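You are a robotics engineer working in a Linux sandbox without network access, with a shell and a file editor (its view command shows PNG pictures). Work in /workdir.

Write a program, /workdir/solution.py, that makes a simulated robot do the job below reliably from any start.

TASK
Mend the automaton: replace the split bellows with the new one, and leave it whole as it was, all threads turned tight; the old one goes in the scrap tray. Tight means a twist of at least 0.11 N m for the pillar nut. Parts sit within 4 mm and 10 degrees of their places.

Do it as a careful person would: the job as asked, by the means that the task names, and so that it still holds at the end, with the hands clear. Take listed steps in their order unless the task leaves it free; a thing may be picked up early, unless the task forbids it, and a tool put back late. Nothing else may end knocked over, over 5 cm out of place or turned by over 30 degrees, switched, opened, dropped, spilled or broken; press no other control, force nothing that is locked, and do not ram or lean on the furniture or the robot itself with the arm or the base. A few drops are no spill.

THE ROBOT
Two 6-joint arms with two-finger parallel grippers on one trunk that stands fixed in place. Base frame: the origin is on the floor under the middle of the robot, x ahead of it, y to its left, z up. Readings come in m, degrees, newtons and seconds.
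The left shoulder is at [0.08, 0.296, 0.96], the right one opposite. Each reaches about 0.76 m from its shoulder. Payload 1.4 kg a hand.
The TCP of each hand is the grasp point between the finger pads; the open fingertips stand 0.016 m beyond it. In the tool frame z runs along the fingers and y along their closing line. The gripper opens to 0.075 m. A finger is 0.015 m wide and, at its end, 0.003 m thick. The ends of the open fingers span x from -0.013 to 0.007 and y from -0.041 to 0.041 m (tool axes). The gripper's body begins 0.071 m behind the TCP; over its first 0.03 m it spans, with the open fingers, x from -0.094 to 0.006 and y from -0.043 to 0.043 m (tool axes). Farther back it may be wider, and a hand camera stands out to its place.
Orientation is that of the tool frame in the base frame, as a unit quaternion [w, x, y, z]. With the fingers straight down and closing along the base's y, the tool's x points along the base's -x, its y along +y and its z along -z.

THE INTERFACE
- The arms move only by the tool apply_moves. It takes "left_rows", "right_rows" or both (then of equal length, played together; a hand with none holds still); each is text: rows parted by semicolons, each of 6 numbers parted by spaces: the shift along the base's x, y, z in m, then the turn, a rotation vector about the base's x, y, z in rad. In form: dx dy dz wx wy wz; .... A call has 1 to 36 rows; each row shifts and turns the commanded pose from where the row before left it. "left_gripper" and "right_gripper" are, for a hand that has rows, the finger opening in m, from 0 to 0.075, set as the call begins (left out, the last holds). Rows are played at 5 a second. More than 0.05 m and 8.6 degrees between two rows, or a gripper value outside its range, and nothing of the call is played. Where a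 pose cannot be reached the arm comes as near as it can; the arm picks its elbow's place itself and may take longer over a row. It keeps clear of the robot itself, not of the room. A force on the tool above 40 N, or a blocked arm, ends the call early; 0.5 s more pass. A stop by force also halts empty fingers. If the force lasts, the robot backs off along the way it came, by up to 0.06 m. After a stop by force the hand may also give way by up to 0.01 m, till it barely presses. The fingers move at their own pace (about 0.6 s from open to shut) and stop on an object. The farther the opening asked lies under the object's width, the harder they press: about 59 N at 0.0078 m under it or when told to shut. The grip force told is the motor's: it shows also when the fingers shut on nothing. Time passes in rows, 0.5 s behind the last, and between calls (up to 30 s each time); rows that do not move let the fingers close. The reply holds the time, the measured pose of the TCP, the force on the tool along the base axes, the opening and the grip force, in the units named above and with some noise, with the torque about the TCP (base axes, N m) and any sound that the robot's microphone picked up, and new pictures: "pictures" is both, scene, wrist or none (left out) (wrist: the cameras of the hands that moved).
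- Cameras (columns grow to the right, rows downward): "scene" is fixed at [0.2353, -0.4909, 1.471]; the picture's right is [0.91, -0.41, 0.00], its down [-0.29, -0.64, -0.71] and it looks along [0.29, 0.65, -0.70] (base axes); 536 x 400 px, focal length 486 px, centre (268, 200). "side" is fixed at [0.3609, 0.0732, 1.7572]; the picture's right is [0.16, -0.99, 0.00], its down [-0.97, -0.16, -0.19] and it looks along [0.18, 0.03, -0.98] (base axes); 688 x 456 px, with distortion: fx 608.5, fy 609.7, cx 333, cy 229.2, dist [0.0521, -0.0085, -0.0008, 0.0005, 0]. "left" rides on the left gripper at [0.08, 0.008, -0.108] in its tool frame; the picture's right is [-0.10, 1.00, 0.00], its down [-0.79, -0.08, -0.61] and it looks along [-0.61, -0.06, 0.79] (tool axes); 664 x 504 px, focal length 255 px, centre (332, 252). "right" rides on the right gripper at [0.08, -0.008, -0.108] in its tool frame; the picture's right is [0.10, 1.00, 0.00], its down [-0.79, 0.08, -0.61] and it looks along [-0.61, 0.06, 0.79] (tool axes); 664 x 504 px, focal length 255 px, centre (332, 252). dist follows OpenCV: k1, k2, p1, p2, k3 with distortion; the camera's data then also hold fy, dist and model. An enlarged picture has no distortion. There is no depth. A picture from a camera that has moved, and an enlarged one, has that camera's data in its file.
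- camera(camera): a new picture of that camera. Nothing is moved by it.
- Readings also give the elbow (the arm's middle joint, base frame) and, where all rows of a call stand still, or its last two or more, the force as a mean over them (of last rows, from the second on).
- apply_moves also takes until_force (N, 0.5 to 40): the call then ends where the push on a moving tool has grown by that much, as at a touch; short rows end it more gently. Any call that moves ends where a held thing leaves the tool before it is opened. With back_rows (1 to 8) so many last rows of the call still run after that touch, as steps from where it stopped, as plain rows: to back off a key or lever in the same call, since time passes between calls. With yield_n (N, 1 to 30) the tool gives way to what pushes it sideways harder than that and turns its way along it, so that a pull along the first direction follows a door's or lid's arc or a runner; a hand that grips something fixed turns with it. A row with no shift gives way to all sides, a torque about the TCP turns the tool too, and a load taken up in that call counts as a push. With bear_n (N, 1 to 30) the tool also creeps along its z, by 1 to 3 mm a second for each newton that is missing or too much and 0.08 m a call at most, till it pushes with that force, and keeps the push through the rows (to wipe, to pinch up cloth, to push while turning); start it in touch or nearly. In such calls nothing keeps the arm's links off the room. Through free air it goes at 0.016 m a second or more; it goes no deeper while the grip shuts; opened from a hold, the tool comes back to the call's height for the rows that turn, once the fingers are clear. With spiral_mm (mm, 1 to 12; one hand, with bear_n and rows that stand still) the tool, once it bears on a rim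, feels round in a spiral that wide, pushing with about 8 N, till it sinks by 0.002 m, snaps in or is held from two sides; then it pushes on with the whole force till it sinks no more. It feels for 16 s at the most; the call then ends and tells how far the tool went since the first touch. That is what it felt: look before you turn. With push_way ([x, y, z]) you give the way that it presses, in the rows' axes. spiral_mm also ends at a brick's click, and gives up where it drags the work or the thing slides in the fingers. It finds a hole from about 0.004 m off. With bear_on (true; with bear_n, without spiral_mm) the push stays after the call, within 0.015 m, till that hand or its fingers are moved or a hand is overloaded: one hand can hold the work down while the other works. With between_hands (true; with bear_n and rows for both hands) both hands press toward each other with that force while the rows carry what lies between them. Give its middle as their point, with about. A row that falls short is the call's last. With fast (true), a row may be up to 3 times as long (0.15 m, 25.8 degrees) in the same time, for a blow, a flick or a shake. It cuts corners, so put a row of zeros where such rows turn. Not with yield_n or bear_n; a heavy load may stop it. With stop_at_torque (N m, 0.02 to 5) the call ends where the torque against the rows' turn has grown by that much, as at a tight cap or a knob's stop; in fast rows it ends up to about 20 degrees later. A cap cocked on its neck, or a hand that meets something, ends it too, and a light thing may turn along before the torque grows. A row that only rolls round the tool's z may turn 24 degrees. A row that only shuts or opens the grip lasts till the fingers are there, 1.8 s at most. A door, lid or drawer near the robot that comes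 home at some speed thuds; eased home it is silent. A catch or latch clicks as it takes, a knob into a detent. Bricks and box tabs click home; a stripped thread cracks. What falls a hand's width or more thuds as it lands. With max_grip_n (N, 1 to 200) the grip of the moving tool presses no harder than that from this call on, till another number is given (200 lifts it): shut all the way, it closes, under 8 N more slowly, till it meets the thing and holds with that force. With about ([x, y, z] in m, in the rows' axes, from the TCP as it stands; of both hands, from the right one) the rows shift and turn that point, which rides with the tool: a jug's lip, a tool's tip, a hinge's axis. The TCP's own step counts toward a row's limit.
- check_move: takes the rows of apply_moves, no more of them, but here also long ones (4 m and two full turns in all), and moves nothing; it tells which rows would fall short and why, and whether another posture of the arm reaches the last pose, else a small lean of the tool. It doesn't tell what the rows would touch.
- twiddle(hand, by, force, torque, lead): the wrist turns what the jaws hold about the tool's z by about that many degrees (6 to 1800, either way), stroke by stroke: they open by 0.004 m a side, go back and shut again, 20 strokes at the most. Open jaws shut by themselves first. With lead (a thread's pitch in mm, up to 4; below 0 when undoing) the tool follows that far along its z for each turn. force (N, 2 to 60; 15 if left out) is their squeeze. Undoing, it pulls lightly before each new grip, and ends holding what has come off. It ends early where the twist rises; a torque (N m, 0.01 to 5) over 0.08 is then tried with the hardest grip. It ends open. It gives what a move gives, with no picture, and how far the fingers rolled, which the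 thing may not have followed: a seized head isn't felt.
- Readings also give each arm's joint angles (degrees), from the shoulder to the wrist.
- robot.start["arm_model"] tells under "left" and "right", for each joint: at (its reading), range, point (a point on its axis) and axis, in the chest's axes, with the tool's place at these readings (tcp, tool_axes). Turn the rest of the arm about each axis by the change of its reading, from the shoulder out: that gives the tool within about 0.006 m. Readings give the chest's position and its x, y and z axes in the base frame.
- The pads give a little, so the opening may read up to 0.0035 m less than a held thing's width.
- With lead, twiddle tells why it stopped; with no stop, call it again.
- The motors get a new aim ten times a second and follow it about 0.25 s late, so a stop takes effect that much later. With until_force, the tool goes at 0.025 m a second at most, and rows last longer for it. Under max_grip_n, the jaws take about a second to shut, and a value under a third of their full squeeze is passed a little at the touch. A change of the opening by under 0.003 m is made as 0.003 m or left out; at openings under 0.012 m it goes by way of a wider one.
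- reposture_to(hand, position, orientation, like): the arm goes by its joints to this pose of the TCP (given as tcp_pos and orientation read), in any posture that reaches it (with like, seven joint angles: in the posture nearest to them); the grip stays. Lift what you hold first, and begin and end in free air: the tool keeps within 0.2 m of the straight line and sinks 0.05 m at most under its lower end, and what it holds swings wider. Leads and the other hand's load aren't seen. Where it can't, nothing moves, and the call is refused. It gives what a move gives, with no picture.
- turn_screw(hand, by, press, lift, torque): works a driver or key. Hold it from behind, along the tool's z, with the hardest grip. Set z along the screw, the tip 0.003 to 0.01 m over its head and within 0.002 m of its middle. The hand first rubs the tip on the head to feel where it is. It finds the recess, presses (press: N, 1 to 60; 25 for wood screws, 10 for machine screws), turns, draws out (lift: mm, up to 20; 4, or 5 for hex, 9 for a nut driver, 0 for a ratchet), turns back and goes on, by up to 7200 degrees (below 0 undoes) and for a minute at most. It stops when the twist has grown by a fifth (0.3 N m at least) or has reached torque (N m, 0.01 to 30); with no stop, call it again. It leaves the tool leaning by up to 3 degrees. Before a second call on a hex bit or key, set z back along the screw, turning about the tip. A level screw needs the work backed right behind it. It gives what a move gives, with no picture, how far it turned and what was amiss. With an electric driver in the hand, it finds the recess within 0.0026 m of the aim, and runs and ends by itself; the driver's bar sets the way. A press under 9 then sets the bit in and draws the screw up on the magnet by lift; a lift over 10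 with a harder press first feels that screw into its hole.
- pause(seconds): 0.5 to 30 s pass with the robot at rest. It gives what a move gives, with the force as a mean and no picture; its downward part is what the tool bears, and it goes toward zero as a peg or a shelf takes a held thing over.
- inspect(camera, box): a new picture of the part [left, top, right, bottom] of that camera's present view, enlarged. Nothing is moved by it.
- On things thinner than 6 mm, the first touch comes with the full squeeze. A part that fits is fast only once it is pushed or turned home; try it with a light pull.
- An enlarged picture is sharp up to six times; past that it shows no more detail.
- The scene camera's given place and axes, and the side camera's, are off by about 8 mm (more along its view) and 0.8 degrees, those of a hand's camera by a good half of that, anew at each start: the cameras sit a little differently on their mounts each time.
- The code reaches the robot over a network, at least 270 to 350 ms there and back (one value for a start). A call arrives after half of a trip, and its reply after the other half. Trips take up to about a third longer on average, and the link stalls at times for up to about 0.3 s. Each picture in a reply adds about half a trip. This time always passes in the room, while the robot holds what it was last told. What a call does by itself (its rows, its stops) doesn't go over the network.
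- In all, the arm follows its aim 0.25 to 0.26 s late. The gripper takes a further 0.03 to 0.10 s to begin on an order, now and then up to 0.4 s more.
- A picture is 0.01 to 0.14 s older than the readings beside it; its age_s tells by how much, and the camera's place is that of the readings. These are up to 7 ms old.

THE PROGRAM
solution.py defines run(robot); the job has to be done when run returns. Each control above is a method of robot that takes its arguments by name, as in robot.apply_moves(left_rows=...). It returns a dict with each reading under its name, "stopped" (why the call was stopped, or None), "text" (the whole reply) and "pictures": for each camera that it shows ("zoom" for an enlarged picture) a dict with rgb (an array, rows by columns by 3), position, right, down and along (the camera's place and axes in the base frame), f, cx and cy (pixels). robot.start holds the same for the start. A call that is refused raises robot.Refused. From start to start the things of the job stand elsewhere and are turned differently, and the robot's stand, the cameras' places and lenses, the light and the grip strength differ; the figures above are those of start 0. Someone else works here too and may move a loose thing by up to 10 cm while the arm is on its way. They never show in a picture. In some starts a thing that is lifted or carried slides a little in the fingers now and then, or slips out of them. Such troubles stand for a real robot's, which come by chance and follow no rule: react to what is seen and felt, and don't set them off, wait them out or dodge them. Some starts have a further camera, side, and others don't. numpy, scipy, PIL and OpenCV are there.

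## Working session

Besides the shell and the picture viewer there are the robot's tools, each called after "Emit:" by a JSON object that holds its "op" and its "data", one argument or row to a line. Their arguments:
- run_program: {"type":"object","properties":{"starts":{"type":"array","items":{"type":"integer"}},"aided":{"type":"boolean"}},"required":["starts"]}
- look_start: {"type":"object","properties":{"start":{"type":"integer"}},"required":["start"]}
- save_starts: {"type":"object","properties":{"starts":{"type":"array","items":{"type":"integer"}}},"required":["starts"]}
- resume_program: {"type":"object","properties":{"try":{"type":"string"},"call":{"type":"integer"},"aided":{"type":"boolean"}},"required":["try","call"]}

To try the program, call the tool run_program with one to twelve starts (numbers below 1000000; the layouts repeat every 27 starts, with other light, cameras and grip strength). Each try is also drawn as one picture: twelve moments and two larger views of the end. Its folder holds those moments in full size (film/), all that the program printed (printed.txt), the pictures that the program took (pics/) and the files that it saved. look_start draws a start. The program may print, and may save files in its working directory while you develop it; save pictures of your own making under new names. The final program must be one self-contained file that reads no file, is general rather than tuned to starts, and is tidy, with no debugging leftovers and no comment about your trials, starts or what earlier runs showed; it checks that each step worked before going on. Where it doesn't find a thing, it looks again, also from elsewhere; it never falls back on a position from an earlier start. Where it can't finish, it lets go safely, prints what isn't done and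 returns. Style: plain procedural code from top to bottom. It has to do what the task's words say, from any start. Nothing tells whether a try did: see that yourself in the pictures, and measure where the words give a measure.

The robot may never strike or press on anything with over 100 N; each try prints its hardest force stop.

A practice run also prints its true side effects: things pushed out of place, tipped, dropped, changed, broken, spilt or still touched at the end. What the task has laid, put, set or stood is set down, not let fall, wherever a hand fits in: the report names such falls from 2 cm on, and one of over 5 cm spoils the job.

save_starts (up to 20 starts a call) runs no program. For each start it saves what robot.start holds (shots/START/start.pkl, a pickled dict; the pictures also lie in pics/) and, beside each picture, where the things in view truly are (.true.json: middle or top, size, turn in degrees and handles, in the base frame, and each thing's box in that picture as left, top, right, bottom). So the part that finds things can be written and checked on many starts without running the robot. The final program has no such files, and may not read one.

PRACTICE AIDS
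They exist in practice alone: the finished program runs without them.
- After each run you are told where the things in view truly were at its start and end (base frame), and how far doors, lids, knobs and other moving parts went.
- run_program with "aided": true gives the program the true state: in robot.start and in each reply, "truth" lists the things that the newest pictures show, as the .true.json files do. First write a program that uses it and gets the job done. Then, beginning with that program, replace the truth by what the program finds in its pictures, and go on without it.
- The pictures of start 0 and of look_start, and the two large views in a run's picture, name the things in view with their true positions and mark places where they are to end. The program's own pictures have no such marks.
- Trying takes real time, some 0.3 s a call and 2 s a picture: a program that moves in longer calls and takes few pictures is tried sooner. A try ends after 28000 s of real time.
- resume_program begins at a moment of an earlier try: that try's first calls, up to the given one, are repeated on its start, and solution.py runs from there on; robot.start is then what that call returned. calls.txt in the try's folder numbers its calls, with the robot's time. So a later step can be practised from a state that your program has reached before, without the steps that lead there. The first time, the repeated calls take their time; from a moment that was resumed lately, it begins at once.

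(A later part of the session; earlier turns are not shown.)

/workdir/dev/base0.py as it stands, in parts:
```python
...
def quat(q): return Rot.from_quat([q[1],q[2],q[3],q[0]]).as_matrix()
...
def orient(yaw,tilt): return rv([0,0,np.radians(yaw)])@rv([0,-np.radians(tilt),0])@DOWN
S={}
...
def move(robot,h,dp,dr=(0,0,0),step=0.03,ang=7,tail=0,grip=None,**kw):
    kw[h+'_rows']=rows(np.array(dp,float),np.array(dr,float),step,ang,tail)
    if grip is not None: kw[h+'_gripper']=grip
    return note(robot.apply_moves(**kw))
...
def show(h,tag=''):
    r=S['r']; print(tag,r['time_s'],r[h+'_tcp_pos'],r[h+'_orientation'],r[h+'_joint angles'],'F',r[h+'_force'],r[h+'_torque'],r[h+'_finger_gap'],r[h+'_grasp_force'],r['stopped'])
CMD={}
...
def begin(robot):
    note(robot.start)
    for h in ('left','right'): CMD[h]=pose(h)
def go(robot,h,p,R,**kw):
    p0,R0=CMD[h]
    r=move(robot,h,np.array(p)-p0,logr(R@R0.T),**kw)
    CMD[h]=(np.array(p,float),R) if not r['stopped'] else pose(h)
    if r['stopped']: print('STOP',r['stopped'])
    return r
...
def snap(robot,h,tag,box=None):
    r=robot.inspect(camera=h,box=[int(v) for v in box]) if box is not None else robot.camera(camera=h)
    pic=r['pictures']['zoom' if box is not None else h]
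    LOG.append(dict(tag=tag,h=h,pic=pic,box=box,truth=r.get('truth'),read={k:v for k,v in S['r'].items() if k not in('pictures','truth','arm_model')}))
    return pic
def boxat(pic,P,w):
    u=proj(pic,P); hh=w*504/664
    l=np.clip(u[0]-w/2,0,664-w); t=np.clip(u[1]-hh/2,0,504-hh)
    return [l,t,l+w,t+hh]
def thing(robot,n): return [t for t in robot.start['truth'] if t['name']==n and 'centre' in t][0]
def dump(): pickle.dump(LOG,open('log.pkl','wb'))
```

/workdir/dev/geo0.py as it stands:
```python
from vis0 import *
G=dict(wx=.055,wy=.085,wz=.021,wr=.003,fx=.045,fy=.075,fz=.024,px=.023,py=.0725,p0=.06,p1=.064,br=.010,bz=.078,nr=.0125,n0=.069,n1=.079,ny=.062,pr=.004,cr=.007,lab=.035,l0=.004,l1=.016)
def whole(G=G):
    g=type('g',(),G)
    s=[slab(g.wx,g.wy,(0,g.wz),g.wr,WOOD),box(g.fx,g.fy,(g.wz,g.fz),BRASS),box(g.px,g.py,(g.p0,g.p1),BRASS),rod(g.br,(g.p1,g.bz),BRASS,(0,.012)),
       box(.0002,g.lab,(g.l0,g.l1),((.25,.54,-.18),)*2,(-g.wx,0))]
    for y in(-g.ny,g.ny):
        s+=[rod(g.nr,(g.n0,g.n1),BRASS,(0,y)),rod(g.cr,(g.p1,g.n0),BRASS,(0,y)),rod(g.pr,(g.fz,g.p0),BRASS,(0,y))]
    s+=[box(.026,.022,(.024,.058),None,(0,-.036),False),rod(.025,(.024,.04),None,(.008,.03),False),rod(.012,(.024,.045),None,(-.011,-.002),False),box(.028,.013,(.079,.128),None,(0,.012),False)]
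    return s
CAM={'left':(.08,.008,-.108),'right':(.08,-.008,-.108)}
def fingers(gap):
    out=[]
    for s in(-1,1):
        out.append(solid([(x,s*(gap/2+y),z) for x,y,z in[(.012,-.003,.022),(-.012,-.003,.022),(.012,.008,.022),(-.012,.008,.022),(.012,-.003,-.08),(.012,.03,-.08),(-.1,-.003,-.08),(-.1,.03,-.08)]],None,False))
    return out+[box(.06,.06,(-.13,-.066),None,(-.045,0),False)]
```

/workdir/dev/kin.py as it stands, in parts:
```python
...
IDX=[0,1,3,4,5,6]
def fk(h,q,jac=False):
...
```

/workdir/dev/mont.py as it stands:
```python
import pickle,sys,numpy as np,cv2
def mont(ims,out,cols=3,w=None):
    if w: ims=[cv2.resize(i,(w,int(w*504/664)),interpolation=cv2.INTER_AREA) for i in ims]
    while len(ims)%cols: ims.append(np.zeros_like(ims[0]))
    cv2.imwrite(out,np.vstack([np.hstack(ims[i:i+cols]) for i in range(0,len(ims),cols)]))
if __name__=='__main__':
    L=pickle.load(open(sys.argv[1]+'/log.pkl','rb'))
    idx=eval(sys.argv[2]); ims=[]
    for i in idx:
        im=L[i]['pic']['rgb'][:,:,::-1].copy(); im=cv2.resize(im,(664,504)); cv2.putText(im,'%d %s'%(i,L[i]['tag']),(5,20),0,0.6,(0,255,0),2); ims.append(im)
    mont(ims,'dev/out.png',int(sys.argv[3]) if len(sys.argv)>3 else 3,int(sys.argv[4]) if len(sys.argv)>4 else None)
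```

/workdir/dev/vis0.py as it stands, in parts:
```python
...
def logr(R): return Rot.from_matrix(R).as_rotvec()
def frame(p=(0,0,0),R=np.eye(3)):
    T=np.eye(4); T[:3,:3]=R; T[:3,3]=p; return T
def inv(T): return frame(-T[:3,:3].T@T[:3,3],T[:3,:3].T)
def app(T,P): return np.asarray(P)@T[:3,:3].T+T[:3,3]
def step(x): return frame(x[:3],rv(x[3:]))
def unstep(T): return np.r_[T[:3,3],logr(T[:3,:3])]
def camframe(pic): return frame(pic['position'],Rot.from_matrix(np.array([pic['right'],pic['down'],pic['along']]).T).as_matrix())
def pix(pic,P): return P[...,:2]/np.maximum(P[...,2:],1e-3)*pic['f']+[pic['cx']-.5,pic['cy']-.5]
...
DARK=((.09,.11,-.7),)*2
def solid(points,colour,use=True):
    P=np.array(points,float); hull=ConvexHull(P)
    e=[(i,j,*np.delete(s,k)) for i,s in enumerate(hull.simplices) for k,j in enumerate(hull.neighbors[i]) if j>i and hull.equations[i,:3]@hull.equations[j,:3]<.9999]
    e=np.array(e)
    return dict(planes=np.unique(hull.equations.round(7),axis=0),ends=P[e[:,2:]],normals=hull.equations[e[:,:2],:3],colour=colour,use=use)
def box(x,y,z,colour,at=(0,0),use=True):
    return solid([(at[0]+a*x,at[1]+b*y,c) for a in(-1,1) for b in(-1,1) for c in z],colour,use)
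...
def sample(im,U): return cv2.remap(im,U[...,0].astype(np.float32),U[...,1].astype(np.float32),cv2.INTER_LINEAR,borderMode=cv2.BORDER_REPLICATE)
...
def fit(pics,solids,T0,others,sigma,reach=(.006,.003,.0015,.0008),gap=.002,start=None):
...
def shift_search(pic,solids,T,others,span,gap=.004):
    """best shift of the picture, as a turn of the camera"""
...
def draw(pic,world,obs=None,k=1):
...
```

View /workdir/dev/out.png

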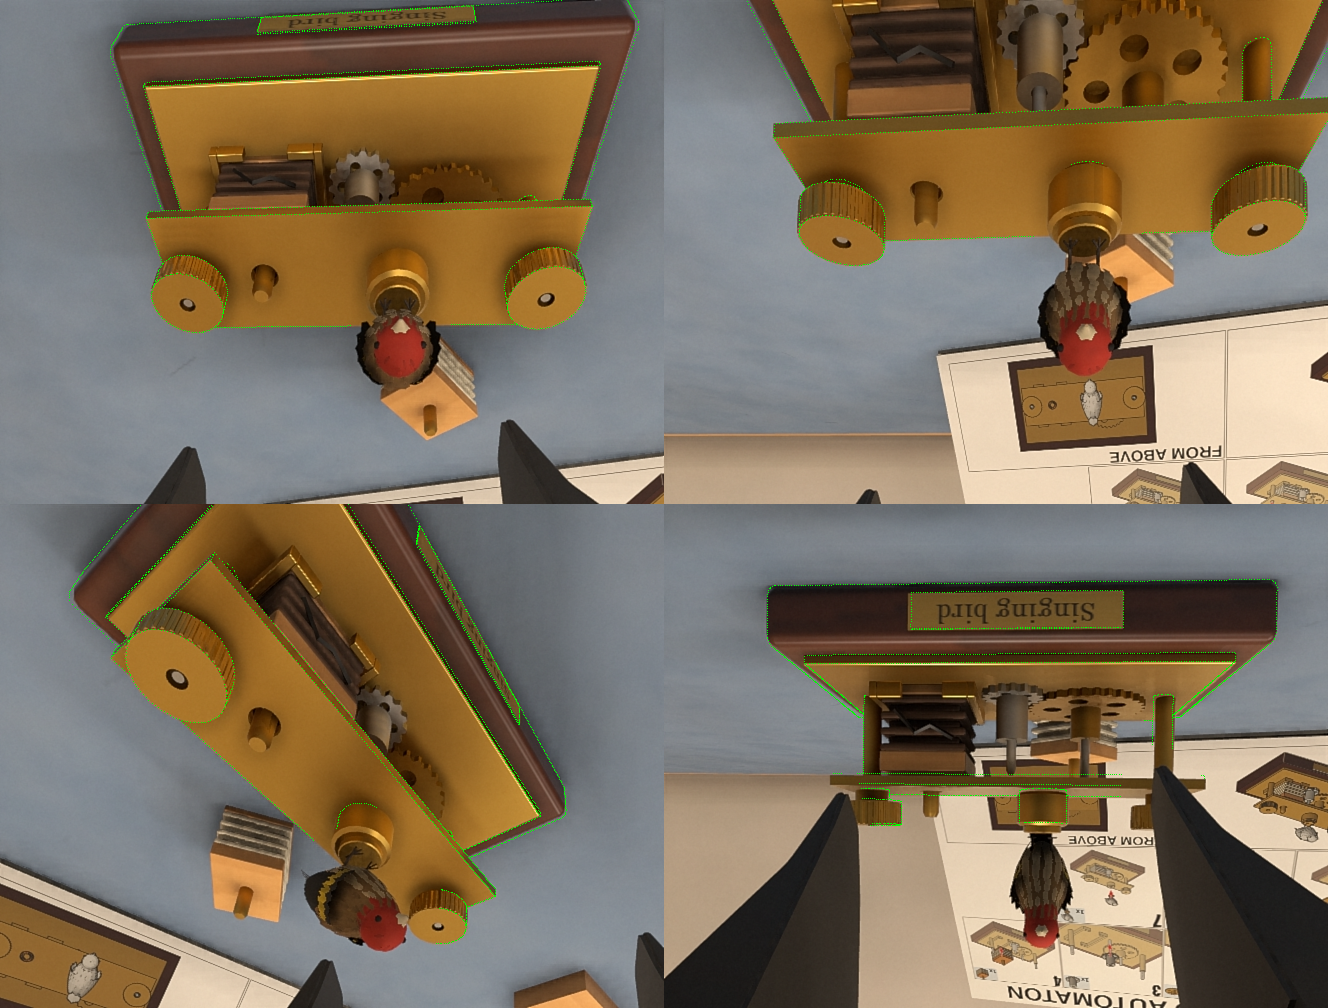

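```bash
cd /workdir; cat > /tmp/t2.py <<'EOF'
import sys,pickle,time; sys.path.insert(0,'dev')
from geo0 import *
np.set_printoptions(precision=2,suppress=True,linewidth=200)
out=pickle.load(open('/tmp/fit0.pkl','rb'))
G=dict(G)
keys=[k for k in G if k not in('ny',)]
for rnd in range(3):
    W=whole(G); rowsJ=[]; rs=[]; ws=[]
    n=len(out)
    for i,(full,z,T,F) in enumerate(out):
        T,q,_,obs=fit([z],W,T,lambda T:F,[.05]*3+[.3]*3,reach=(.0015,.001))
        out[i]=(full,z,T,F)
        pic,P,V,N,w,c=obs[0]
        f=lambda P,T:((pix(pic,app(T,P))-V)*N).sum(1)
        r=f(P,T); J=np.zeros((len(r),6*n+len(keys)))
        J[:,6*i:6*i+6]=np.array([(f(P,T@step(e*1e-5))-r)/1e-5 for e in np.eye(6)]).T
        from scipy.spatial import cKDTree
        for j,k in enumerate(keys):
            G2=dict(G); G2[k]+=.0002
            W2=whole(G2)
            for s,s2 in zip(W,W2):
                if not s['use'] or (s['planes'].shape==s2['planes'].shape and np.allclose(s['planes'],s2['planes'])): continue
                on=np.abs((P@s['planes'][:,:3].T+s['planes'][:,3]).max(1))<2e-6
                if not on.any(): continue
                a=np.unique(s['ends'].reshape(-1,3),axis=0); b=np.unique(s2['ends'].reshape(-1,3),axis=0)
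                dv=b[cKDTree(b).query(a)[1]]-a
                E=s['ends']; d=dv[cKDTree(a).query(E.reshape(-1,3))[1]].reshape(E.shape)
                v=E[:,1]-E[:,0]; t=np.clip(np.einsum('ijk,jk->ij',P[on][:,None]-E[:,0],v)/(v*v).sum(1),0,1)
                e=np.linalg.norm(P[on][:,None]-E[:,0]-t[...,None]*v,axis=2).argmin(1); tt=t[np.arange(len(e)),e][:,None]
                P2=P.copy(); P2[on]+=d[e,0]*(1-tt)+d[e,1]*tt
                J[:,6*n+j]+=(f(P2,T)-r)/.0002
        rowsJ.append(J); rs.append(r); ws.append(w)
    J=np.vstack(rowsJ); r=np.concatenate(rs); w0=np.concatenate(ws); x=np.zeros(J.shape[1])
    for it in range(20):
        e=r+J@x; w=w0/(1+(e/.7)**2)
        x=-np.linalg.solve(J.T@(J*w[:,None])+np.diag([1]*6*n+[1e6]*len(keys)),J.T@(w*r))
    for j,k in enumerate(keys): G[k]+=x[6*n+j]
    for i in range(n): out[i]=(out[i][0],out[i][1],out[i][2]@step(x[6*i:6*i+6]),out[i][3])
    print({k:round(float(v*1000),2) for k,v in G.items()},np.median(np.abs(e[w0>0])))
EOF
python3 /tmp/t2.py
```

```text
{'wx': 55.04, 'wy': 84.53, 'wz': 20.81, 'wr': 4.06, 'fx': 45.38, 'fy': 75.14, 'fz': 24.0, 'px': 23.13, 'py': 72.4, 'p0': 60.69, 'p1': 64.35, 'br': 10.26, 'bz': 78.0, 'nr': 12.63, 'n0': 69.93, 'n1': 79.19, 'ny': 62.0, 'pr': 3.58, 'cr': 7.35, 'lab': 35.32, 'l0': 3.9, 'l1': 16.47} 0.3468676533995214
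{'wx': 55.07, 'wy': 84.73, 'wz': 20.8, 'wr': 4.59, 'fx': 45.06, 'fy': 75.17, 'fz': 23.95, 'px': 23.08, 'py': 72.39, 'p0': 60.77, 'p1': 64.4, 'br': 10.22, 'bz': 78.0, 'nr': 12.65, 'n0': 70.13, 'n1': 79.21, 'ny': 62.0, 'pr': 3.55, 'cr': 6.88, 'lab': 35.34, 'l0': 3.98, 'l1': 16.62} 0.3266590827270147
{'wx': 55.13, 'wy': 84.87, 'wz': 20.82, 'wr': 5.03, 'fx': 44.94, 'fy': 75.17, 'fz': 23.9, 'px': 23.07, 'py': 72.4, 'p0': 60.76, 'p1': 64.37, 'br': 10.2, 'bz': 78.0, 'nr': 12.65, 'n0': 70.14, 'n1': 79.18, 'ny': 62.0, 'pr': 3.54, 'cr': 6.79, 'lab': 35.3, 'l0': 3.81, 'l1': 16.67} 0.3103045819477216
```

```bash
cd /workdir; sed -i 's/^G=dict.*/G=dict(wx=.055,wy=.085,wz=.021,wr=.005,fx=.045,fy=.075,fz=.024,px=.023,py=.0724,p0=.0606,p1=.0643,br=.0101,bz=.078,nr=.0126,n0=.070,n1=.0792,ny=.062,pr=.0035,cr=.0067,lab=.0352,l0=.0039,l1=.0166)/' dev/geo0.py
cat > /tmp/t3.py <<'EOF'
import sys,pickle,time; sys.path.insert(0,'dev')
from geo0 import *
from kin import fk,IDX,quat
from scipy.optimize import least_squares
np.set_printoptions(precision=2,suppress=True,linewidth=200)
out=pickle.load(open('/tmp/fit0.pkl','rb')); L=pickle.load(open('runs/004_start0/log.pkl','rb'))
W=whole(); B=frame((.53,.14,.74)); D=[]
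for i,(full,z,T,F) in enumerate(out):
    T,q,_,obs=fit([full,z],W,T,lambda T:F,[.05]*3+[.3]*3,reach=(.0015,.001))
    rd=L[2*i]['read']; tool=frame(rd['left_tcp_pos'],quat(rd['left_orientation'])); C=camframe(full)
    q=np.array(rd['left_joint angles'])[IDX]
    if i<2: print('mount',1000*(inv(tool)@C)[:3,3],np.degrees(logr((inv(tool)@C)[:3,:3])))
    print('fk-read',1000*unstep(inv(tool)@frame(*fk('left',q))))
    D.append((q,tool,B@inv(T)@inv(C)@tool))
def res(x,sg):
    r=[]
    for q,tool,true in D:
        a=frame(*fk('left',q)); b=frame(*fk('left',q+np.degrees(x[:6])))
        c=frame((.06,.3,.92))
        pred=c@step(x[6:12])@inv(c)@b@inv(a)@tool@step(x[12:18])
        e=unstep(inv(pred)@true); r.append(np.r_[e[:3]*1000,np.degrees(e[3:])*3])
    return np.r_[np.concatenate(r),x/sg]
for name,sg in [('joints+mount',[.1]*6+[1e-6]*6+[.005]*3+[.01]*3),('joints+base+mount',[.1]*6+[.02]*3+[.03]*3+[.005]*3+[.01]*3),('all',[.1]*6+[.02]*3+[.1]*3+[.02]*3+[.1]*3)]:
    s=least_squares(res,np.zeros(18),args=(np.array(sg),),x_scale=np.array(sg))
    r=s.fun[:72].reshape(-1,6)/[1,1,1,3,3,3]; x=s.x
    print(name,'rms',np.sqrt((r**2).mean(0)),'\n  dq',np.degrees(x[:6]),'base',x[6:9]*1000,np.degrees(x[9:12]),'tool',x[12:15]*1000,np.degrees(x[15:]))
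print(r)
EOF
python3 /tmp/t3.py
```

```text
mount [  79.67    7.11 -108.24] [-28.39 -31.31  91.74]
fk-read [-0.35 -0.17  0.02  1.    0.36 -0.92]
mount [  79.88    7.   -107.95] [-28.5  -31.39  91.71]
fk-read [ 0.19 -0.31 -0.03  0.22 -0.97 -0.9 ]
fk-read [-0.45 -0.28  0.04  0.56 -0.24  1.08]
fk-read [-0.53 -0.5  -0.41  0.1  -1.87 -0.78]
fk-read [-0.22 -0.11  0.33 -0.03 -1.98  0.92]
fk-read [-0.51 -0.25  0.26 -0.19  0.18  1.49]
fk-read [-0.06 -0.01  0.19 -0.57  0.14 -0.4 ]
fk-read [ 0.04  0.15  0.46 -0.03  0.3   0.19]
fk-read [-0.24 -0.38  0.17  0.29 -0.63  0.68]
fk-read [ 0.45 -0.28  0.2   0.1   0.97  0.05]
fk-read [ 0.17 -0.21  0.04  0.02  0.27  1.07]
fk-read [-0.   -0.34  0.17  0.78 -0.15 -0.44]
joints+mount rms [1.5  1.84 3.35 0.23 0.2  0.27] 
  dq [-1.36 -1.86  2.87 -2.69 -3.91  2.1 ] base [-0.  0.  0.] [-0. -0.  0.] tool [-4.5  -2.67  1.09] [ 0.46 -0.72 -0.  ]
joints+base+mount rms [1.21 1.19 1.89 0.13 0.18 0.13] 
  dq [-1.05  2.02  0.02 -2.94 -4.69  2.58] base [-11.13   8.3   -0.26] [ 0.21 -1.59  0.09] tool [-7.3  -2.94 -0.8 ] [ 0.08 -0.25 -0.01]
all rms [1.24 1.2  1.86 0.13 0.17 0.14] 
  dq [-0.54  2.47 -0.1  -2.87 -4.68  0.68] base [-10.97   8.64  -1.52] [ 0.04 -1.97  0.54] tool [-7.85 -4.19 -1.52] [ 0.06 -0.23 -1.97]
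[[ 1.02  1.26 -1.09 -0.21 -0.12 -0.06]
 [-3.08 -3.08  5.06 -0.2   0.45 -0.16]
 [ 1.16 -0.13 -0.5   0.03 -0.28  0.25]
 [ 0.01  2.03 -0.88  0.14  0.03  0.01]
 [ 0.35 -0.04  0.39  0.14 -0.02  0.12]
 [ 0.53  0.68 -1.85  0.16  0.09 -0.04]
 [ 0.55  0.79 -0.83 -0.13 -0.2  -0.14]
 [ 0.91 -0.6  -1.2   0.01  0.03  0.14]
 [-0.23  0.01 -0.62  0.02  0.08  0.04]
 [-1.15  0.11  1.47 -0.03  0.01 -0.1 ]
 [-1.39 -0.41  1.66 -0.09 -0.04 -0.21]
 [ 1.29 -0.62 -1.61  0.15 -0.03  0.15]]
```

```bash
cd /workdir; python3 - <<'EOF'
s=open('dev/base0.py').read()
s=s.replace("""    r=S['r']; print(tag,""","""    r=S['r']; say(tag,""").replace("print('STOP'","say('STOP'")
s+='''
def say(*a):
    with open('log.txt','a') as f: print(*a,file=f)
np.set_printoptions(precision=4,suppress=True,linewidth=200)
'''
open('dev/base0.py','w').write(s)
EOF
cat dev/base0.py > solution.py; cat >> solution.py <<'EOF'
def run(robot):
    begin(robot); h='left'
    B=np.array(thing(robot,'movement bed')['centre']); B[2]=0.74
    go(robot,'right',[.36,-.25,.93],orient(0,20)); show('right')
    go(robot,'right',[.40,-.12,.87],orient(90,40),tail=1); show('right')
    go(robot,h,[.36,.08,.9],orient(0,0)); show(h)
    go(robot,h,[.36,.08,.83],orient(0,0),tail=1); show(h)
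    snap(robot,h,'full'); snap(robot,h,'tips',[232,180,432,332])
    pic=snap(robot,'right','full'); snap(robot,'right','side',boxat(pic,[.39,.06,.87],200)); snap(robot,'right','side',boxat(pic,[.36,.045,.83],110))
    go(robot,h,[.36,.08,.83],orient(-90,0),grip=.025,tail=1); show(h)
    snap(robot,'right','side',boxat(pic,[.36,.08,.87],200))
    go(robot,'right',[.30,-.25,.93],orient(0,20)); show('right')
    go(robot,h,[.36,.08,.79],orient(0,25),grip=0,tail=1); show(h)
    for i in range(2):
        r=move(robot,h,[0,0,-.06],step=.004,until_force=5); show(h,'touch'); say(r['text'].split('right_tcp')[0])
        move(robot,h,[0,0,0],tail=1); show(h,'zero')
        for k in range(5):
            move(robot,h,[0,0,-.002],tail=2); show(h,'down2')
        for k in range(9):
            move(robot,h,[0,0,.002],tail=2); show(h,'up2')
        move(robot,h,[0,0,.02],tail=2); show(h,'up20')
    dump()
EOF
```

```text
(no output)
```

Emit:
{"op": "run_program", "data": {
  "starts": [0],
  "aided": true
}}

```text
start 0: the program ran to its end; ended at 76 s after 47 calls; force stops 0; side effects: none; picture: runs/005_start0/film.png
truly, at the start (base frame, m): great wheel middle [0.538, 0.17, 0.772], turned -90.0 degrees; song pinion middle [0.519, 0.138, 0.774], turned -90.0 degrees; new bellows middle [0.635, 0.173, 0.765], turned 129.0 degrees; top plate middle [0.53, 0.14, 0.809], turned -90.0 degrees; pillar nut middle [0.53, 0.202, 0.811], turned -90.0 degrees; pillar nut middle [0.53, 0.078, 0.811], turned -90.0 degrees; clockwork finch middle [0.531, 0.152, 0.837], turned -90.0 degrees; split bellows middle [0.53, 0.104, 0.789], turned -90.0 degrees; scrap top [0.476, -0.131, 0.744], turned -54.0 degrees; scrap tray middle [0.476, -0.131, 0.751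], turned -54.0 degrees; movement bed middle [0.53, 0.14, 0.779], turned -90.0 degrees; finch rest middle [0.554, 0.423, 0.749], turned -87.0 degrees
truly, at the end (base frame, m): great wheel middle [0.538, 0.17, 0.772], turned -90.0 degrees; song pinion middle [0.519, 0.138, 0.774], turned -90.0 degrees; new bellows middle [0.635, 0.173, 0.765], turned 129.0 degrees; top plate middle [0.53, 0.14, 0.809], turned -90.0 degrees; pillar nut middle [0.53, 0.202, 0.811], turned -90.0 degrees; pillar nut middle [0.53, 0.078, 0.811], turned -90.0 degrees; clockwork finch middle [0.531, 0.152, 0.837], turned -90.0 degrees; split bellows middle [0.53, 0.104, 0.789], turned -90.0 degrees; scrap top [0.476, -0.131, 0.744], turned -54.0 degrees; movement bed middle [0.53, 0.14, 0.779], turned -90.0 degrees; scrap tray middle [0.476, -0.131, 0.751], turned -54.0 degrees; finch rest middle [0.554, 0.423, 0.749], turned -87.0 degrees
```

```bash
cd /workdir; R=$(ls -d runs/*_start0 | tail -1); cat $R/log.txt | cut -c1-220 | head -40; python3 dev/mont.py $R "[3,4,5,1]" 2
```

```text
 2.5 [0.36, -0.251, 0.9278] [0.171, 0.001, 0.985, -0.001] [9.9, -0.2, 0.0, 116.6, 44.2, 93.5, 9.4] F [-1.6, 0.6, 0.1] [-0.03, -0.01, -0.04] 0.075 0.1 None
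 6.4 [0.3993, -0.1209, 0.8712] [0.244, -0.663, 0.666, 0.24] [17.4, 19.7, 0.0, 109.9, 35.9, 52.3, -67.4] F [-0.7, 0.0, 1.3] [0.03, 0.06, -0.03] 0.075 0.0 None
 8.4 [0.3601, 0.0818, 0.8998] [-0.001, 0.002, 1.0, 0.0] [32.4, 31.9, 0.0, 81.9, 66.3, 89.9, 32.2] F [-3.9, 3.8, -0.5] [0.01, 0.04, -0.03] 0.075 0.1 None
 10.1 [0.3598, 0.0801, 0.8332] [0.001, 0.001, 1.0, -0.001] [32.6, 36.2, 0.0, 90.8, 52.9, 89.9, 32.4] F [-4.0, 3.5, 1.3] [-0.04, 0.01, -0.04] 0.075 0.2 None
 16.4 [0.3603, 0.0806, 0.8288] [-0.002, 0.705, 0.709, -0.001] [41.2, 35.2, 0.0, 93.6, 51.5, 90.0, -48.5] F [0.3, -0.3, -0.4] [-0.02, -0.03, 0.0] 0.0252 0.0 None
 20.6 [0.3007, -0.2506, 0.9287] [0.173, -0.002, 0.985, -0.001] [12.4, -13.5, 0.0, 128.0, 46.1, 94.2, 11.5] F [2.5, 0.8, 0.6] [0.01, -0.02, 0.06] 0.075 0.1 None
 24.4 [0.36, 0.0814, 0.7885] [0.213, 0.002, 0.977, 0.001] [39.0, 26.2, 0.0, 119.7, 14.6, 105.3, 36.1] F [0.8, 0.0, 0.1] [0.04, 0.02, -0.02] 0.0 42.6 None
touch 27.5 [0.3609, 0.0795, 0.7565] [0.216, -0.001, 0.976, -0.002] [39.1, 31.4, 0.0, 121.3, 7.4, 105.3, 36.4] F [1.7, -0.2, 0.6] [0.06, 0.03, -0.03] 0.0 42.3 stopped in row 11 (left hand): the force on the tool changed b
time_s: 27.5
left_tcp_pos: [0.3609, 0.0795, 0.7565]
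left_orientation: [0.216, -0.001, 0.976, -0.002]
left_force: [1.7, -0.2, 0.6]
left_torque: [0.06, 0.03, -0.03]
left_finger_gap: 0.0
left_grasp_force: 42.3
left_joint angles: [39.1, 31.4, 0.0, 121.3, 7.4, 105.3, 36.4]
left_elbow: [0.1821, 0.201, 1.1848]

zero 28.8 [0.3608, 0.0795, 0.7565] [0.216, 0.0, 0.976, -0.002] [39.1, 31.3, 0.0, 121.3, 7.3, 105.3, 36.4] F [1.2, -1.1, -0.4] [0.01, 0.07, -0.04] 0.0 42.1 None
down2 30.2 [0.3611, 0.0799, 0.7564] [0.216, 0.0, 0.976, -0.002] [39.0, 31.3, 0.0, 121.4, 7.2, 105.3, 36.4] F [1.3, -0.9, 1.8] [-0.03, -0.08, 0.03] 0.0 42.6 None
down2 31.6 [0.3608, 0.0796, 0.7563] [0.217, 0.0, 0.976, -0.002] [39.1, 31.3, 0.0, 121.4, 7.1, 105.3, 36.4] F [0.5, -0.6, 3.3] [-0.06, -0.03, 0.02] 0.0 42.0 None
down2 33.1 [0.3609, 0.0796, 0.7563] [0.217, 0.0, 0.976, -0.002] [39.1, 31.3, 0.0, 121.4, 7.1, 105.3, 36.4] F [-1.0, 0.5, 4.8] [-0.11, -0.05, 0.05] 0.0 42.2 None
down2 34.6 [0.3609, 0.0796, 0.7562] [0.217, 0.0, 0.976, -0.002] [39.1, 31.3, 0.0, 121.4, 7.1, 105.3, 36.4] F [-0.9, 0.7, 7.1] [-0.19, 0.0, 0.01] 0.0 42.4 None
down2 36.0 [0.361, 0.0799, 0.7561] [0.218, 0.0, 0.976, -0.003] [39.0, 31.3, 0.0, 121.6, 6.8, 105.3, 36.3] F [-2.3, 0.4, 9.4] [-0.11, 0.01, 0.02] 0.0 42.8 None
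up2 37.5 [0.3607, 0.0796, 0.7562] [0.218, 0.001, 0.976, -0.003] [39.1, 31.3, 0.0, 121.6, 6.8, 105.3, 36.3] F [-0.6, 1.4, 6.2] [-0.01, 0.12, -0.01] 0.0 42.2 None
up2 39.0 [0.3607, 0.0795, 0.7562] [0.218, 0.001, 0.976, -0.003] [39.1, 31.3, 0.0, 121.6, 6.8, 105.3, 36.3] F [-1.3, 1.0, 5.5] [-0.01, 0.03, -0.03] 0.0 43.1 None
up2 40.5 [0.3609, 0.0797, 0.7563] [0.218, 0.0, 0.976, -0.003] [39.0, 31.2, 0.0, 121.6, 6.8, 105.3, 36.3] F [0.4, 0.8, 5.0] [-0.01, 0.12, -0.01] 0.0 42.5 None
up2 41.9 [0.3608, 0.0796, 0.7563] [0.218, 0.0, 0.976, -0.003] [39.1, 31.2, 0.0, 121.6, 6.8, 105.3, 36.3] F [0.0, 0.0, 3.0] [0.02, 0.01, -0.05] 0.0 42.5 None
up2 43.4 [0.3608, 0.0796, 0.7564] [0.218, 0.0, 0.976, -0.003] [39.1, 31.2, 0.0, 121.6, 6.9, 105.3, 36.3] F [-0.2, 0.9, 1.0] [-0.02, 0.06, 0.03] 0.0 42.4 None
up2 44.8 [0.3607, 0.0794, 0.7564] [0.218, 0.0, 0.976, -0.003] [39.1, 31.2, 0.0, 121.6, 6.9, 105.3, 36.3] F [0.0, 0.2, -1.0] [-0.03, -0.04, -0.04] 0.0 42.5 None
up2 46.3 [0.359, 0.0813, 0.7573] [0.215, 0.001, 0.977, 0.0] [39.1, 31.0, 0.0, 121.6, 7.7, 105.3, 36.3] F [0.5, -0.3, -1.4] [0.0, -0.02, -0.05] 0.0 42.8 None
up2 47.7 [0.3597, 0.0813, 0.7597] [0.216, 0.0, 0.976, -0.001] [39.0, 30.6, 0.0, 121.6, 7.9, 105.2, 36.3] F [0.2, -1.2, -0.6] [-0.04, -0.02, 0.0] 0.0 43.2 None
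up2 49.3 [0.3589, 0.0817, 0.7615] [0.214, 0.0, 0.977, 0.0] [39.0, 30.2, 0.0, 121.6, 8.5, 105.2, 36.3] F [0.3, 1.0, -1.0] [-0.03, -0.02, -0.04] 0.0 42.4 None
up20 50.7 [0.3591, 0.082, 0.7821] [0.216, 0.0, 0.977, -0.001] [39.0, 26.8, 0.0, 120.8, 12.5, 105.2, 36.3] F [0.8, 0.4, -0.4] [0.0, -0.03, -0.02] 0.0 42.4 None
touch 52.2 [0.3599, 0.0813, 0.779] [0.216, 0.0, 0.976, -0.001] [39.0, 27.4, 0.0, 120.7, 11.9, 105.2, 36.4] F [0.1, 0.7, -0.3] [-0.03, 0.0, -0.02] 0.0 42.7 stopped in row 3 (left hand): the force on the tool changed by as
time_s: 52.2
left_tcp_pos: [0.3599, 0.0813, 0.779]
left_orientation: [0.216, 0.0, 0.976, -0.001]
left_force: [0.1, 0.7, -0.3]
left_torque: [-0.03, 0.0, -0.02]
```

View /workdir/dev/out.png

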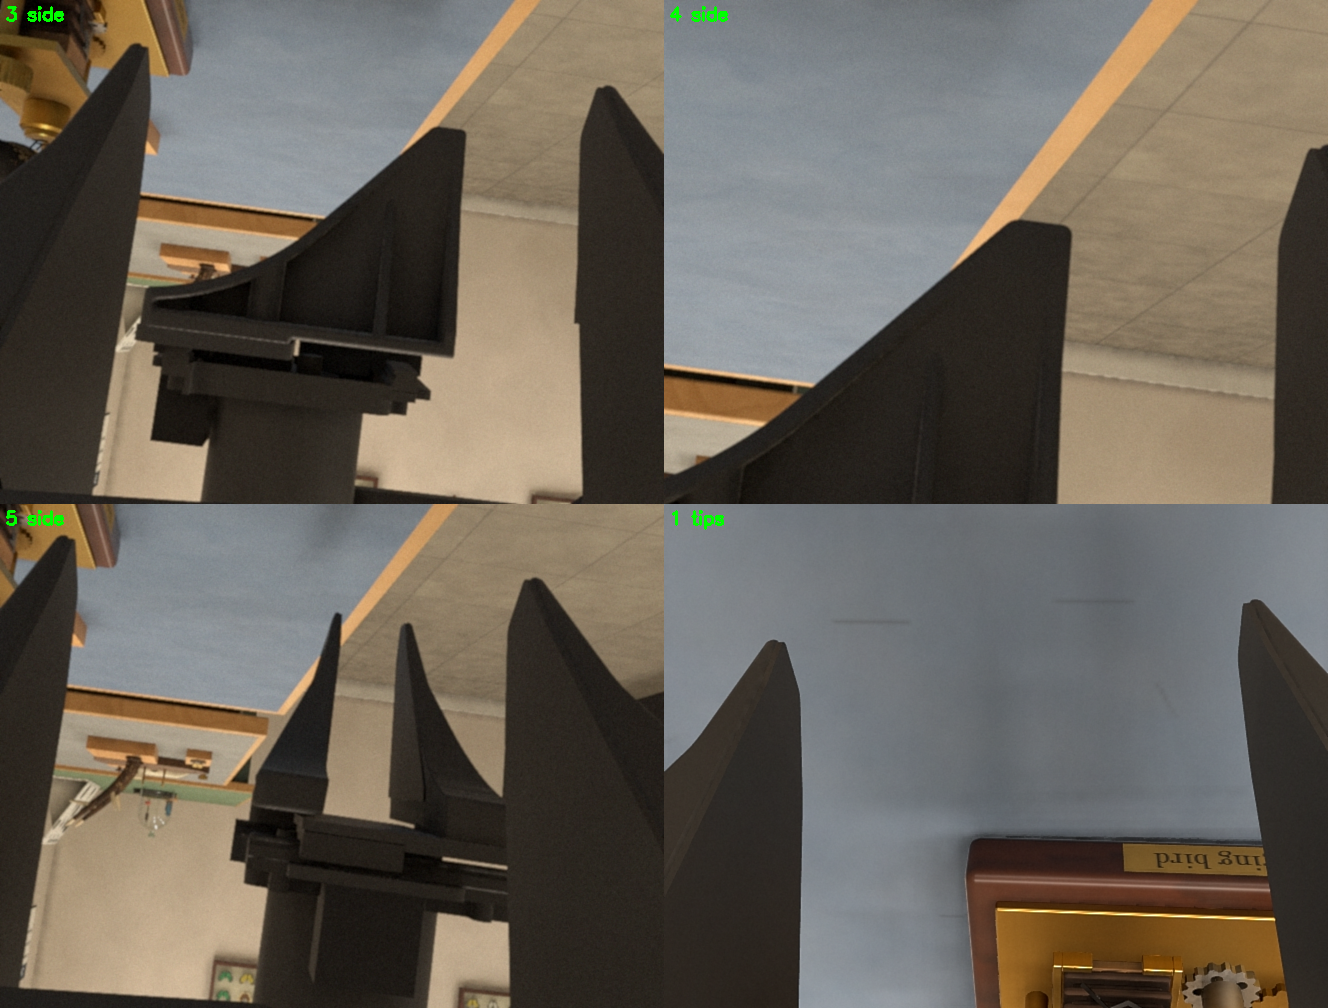

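```bash
cd /workdir
cat > /tmp/t4.py <<'EOF'
import sys,pickle,time; sys.path.insert(0,'dev')
from geo0 import *
from mont import mont
from base0 import quat
from scipy.optimize import least_squares
np.set_printoptions(precision=2,suppress=True,linewidth=200)
def tips(gap,p):
    t0,t1,xb,i0,i1=p
    return [solid([(x,s*(gap/2+y),z) for x,y,z in[(.006,i0,.016),(xb,i0,.016),(.006,t0,.016),(xb,t0,.016),(.006,i1,-.004),(.006,t1,-.004),(xb-.02,i1,-.004),(xb-.02,t1,-.004)]],DARK) for s in(-1,1)]
def hide(gap): return [box(.03,.012,(-.06,-.002),None,(-.02,s*(gap/2+.006)),False) for s in(-1,1)]
sets=[]
for run in('004_start0','004_start8'):
    L=pickle.load(open(f'runs/{run}/log.pkl','rb'))
    sets.append([(L[i]['pic'],L[i]['read']['left_finger_gap']) for i in(25,27,29,31)])
rd=L[24]['read']; M=inv(camframe(L[24]['pic']))@frame(rd['left_tcp_pos'],quat(rd['left_orientation']))
print('mount',inv(M)[:3,3]*1000,inv(M)[:3,:3].T*100)
p=np.array([.002,.0045,-.005,0,0]); ims=[]
for st in sets:
    for pic,gap in st:
        S_=tips(gap,p); o=lambda T:[(hide(gap),T)]
        T,sc=shift_search(pic,S_,M,o,50,.001) if gap>.07 else (T,0)
        T0=M.copy(); T0[:3,3]=T[:3,3]
        T,q,n,obs=fit([pic],S_,M,o,[.01]*3+[.0001]*3,gap=.0004,start=T0,reach=(.003,.002,.001,.0006))
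        print(gap,1000*(inv(M)@T)[:3,3],q,n)
        if st is sets[0] and gap in(.075,.025):
            im=draw(pic,[(S_,T)],k=3); 
            for s in(-1,1):
                u=(pix(pic,app(T,[0,s*gap/2,.008]))*3).astype(int); ims.append(cv2.getRectSubPix(im,(400,400),(float(u[0]),float(u[1]))))
mont(ims,'dev/out.png',4)
EOF
python3 /tmp/t4.py
```

```text
mount [  79.88    6.74 -108.11] [[ -9.72  99.53  -0.08]
 [-78.65  -7.73 -61.28]
 [-60.99  -5.9   79.02]]
0.075 [ 6.57  2.45 -3.34] 0.6551724137931034 116
0.05 [ 6.76  2.43 -3.45] 0.5887850467289719 107
0.025 [ 7.7   2.52 -4.11] 0.543859649122807 114
0.0 [3.03 2.3  0.88] 0.8088235294117647 68
0.0751 [ 0.39 -1.43 -9.1 ] 0.6090225563909775 133
0.05 [ 0.89 -1.33 -9.3 ] 0.5041322314049587 121
0.0252 [ 1.05 -1.31 -8.76] 0.4696969696969697 132
0.0 [-1.23 -1.27 -7.96] 0.6986301369863014 73
```

View /workdir/dev/out.png

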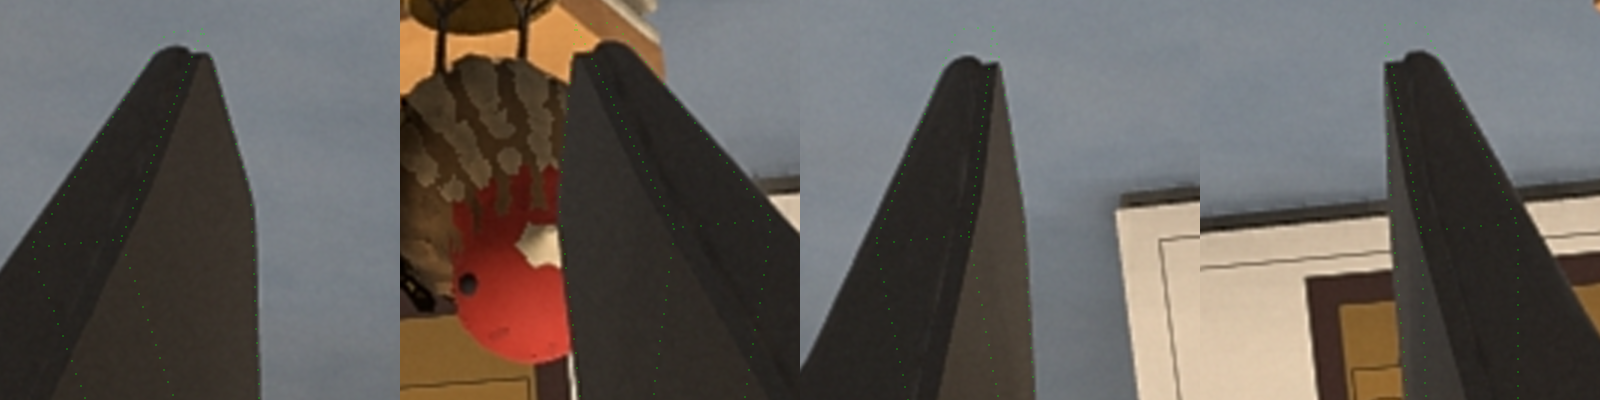

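```bash
cd /workdir; cat > /tmp/t5.py <<'EOF'
import sys,pickle,time; sys.path.insert(0,'dev')
from geo0 import *
from base0 import quat
np.set_printoptions(precision=2,suppress=True,linewidth=200)
def apex(pic,M,y):
    # resample on the plane through the tip, square to the view
    g=np.arange(-.012,.012,.0001); P=np.array([.006,y,.016]); up=np.array([.8,0,.6])
    Q=P+g[None,:,None]*np.array([0,1,0])-g[:,None,None]*up
    v=sample(cv2.GaussianBlur(pic['rgb'].mean(2).astype(np.float32),(0,0),.7),pix(pic,app(M,Q)))
    dark=np.percentile(v[-15:],20); light=np.percentile(v[:100],25)
    n,lab=cv2.connectedComponents((v<(dark+light)/2).astype(np.uint8))
    k=np.bincount(lab[-1][lab[-1]>0]).argmax()
    r,c=np.nonzero(lab==k); top=r<r.min()+5
    return Q[r.min(),int(round(c[top].mean()))],light/dark
for run in('004_start0','004_start8'):
    L=pickle.load(open(f'runs/{run}/log.pkl','rb'))
    rd=L[24]['read']; M=inv(camframe(L[24]['pic']))@frame(rd['left_tcp_pos'],quat(rd['left_orientation']))
    for i in (24,25,27,29):
        gap=L[i]['read']['left_finger_gap']
        a,b=[apex(L[i]['pic'],M,s*(gap/2+.002)) for s in(-1,1)]
        print(gap,a[0]*1000,b[0]*1000,'sep',(b[0][1]-a[0][1])*1000,'%.1f %.1f'%(a[1],b[1]))
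for h in('left','right'):
  o=[];Ms=[]
  for s in range(20):
    st=pickle.load(open(f'shots/{s}/start.pkl','rb')); pic=st['pictures'][h]
    M=inv(camframe(pic))@frame(st[h+'_tcp_pos'],quat(st[h+'_orientation'])); Ms.append(np.r_[inv(M)[:3,3],logr(inv(M)[:3,:3])])
    a,b=[apex(pic,M,k*.0395) for k in(-1,1)]
    if min(a[1],b[1])>1.8: o.append(np.r_[(a[0]+b[0])/2,b[0]-a[0]]*1000)
  o=np.array(o); print(h,len(o),np.median(o,0),o.mean(0),o.std(0)); print(np.mean(Ms,0)*1000,np.std(Ms,0)*1000)
EOF
python3 /tmp/t5.py
```

```text
0.075 [  8.24 -38.4   17.68] [ 8.08 42.8  17.56] sep 81.19999999999999 3.4 1.9
0.075 [  8.4 -38.5  17.8] [12.16 36.7  20.62] sep 75.20000000000002 3.6 1.6
0.05 [  8.4 -25.5  17.8] [12.8 36.9 21.1] sep 62.399999999999956 3.7 2.3
0.025 [  8.4 -12.4  17.8] [ 8.4 17.4 17.8] sep 29.799999999999994 3.7 3.5
0.0751 [  1.44 -43.35  12.58] [ 1.84 39.45 12.88] sep 82.79999999999998 2.0 2.6
0.0751 [  1.52 -43.35  12.64] [ 1.92 39.55 12.94] sep 82.89999999999999 2.1 2.6
0.05 [  1.6 -30.1  12.7] [ 1.92 26.5  12.94] sep 56.59999999999999 2.0 2.3
0.0252 [  1.68 -16.8   12.76] [ 1.84 13.4  12.88] sep 30.199999999999992 2.1 2.2
left 12 [ 7.08  0.47 16.81 -0.16 79.15 -0.12] [ 6.03 -0.31 16.02  0.02 79.57  0.02] [2.87 3.27 2.15 2.14 6.31 1.6 ]
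[  79.78    6.87 -108.19 -496.38 -547.13 1601.52] [0.4  0.19 0.47 1.19 0.88 1.16]
right 10 [ 6.88  1.4  16.66 -0.4  76.5  -0.3 ] [ 5.91  1.47 15.93 -0.32 76.08 -0.24] [2.01 2.74 1.51 0.56 4.82 0.42]
[  79.55   -7.86 -107.49 -533.35 -484.13 1415.48] [0.81 0.12 0.88 1.27 0.81 1.1 ]
```

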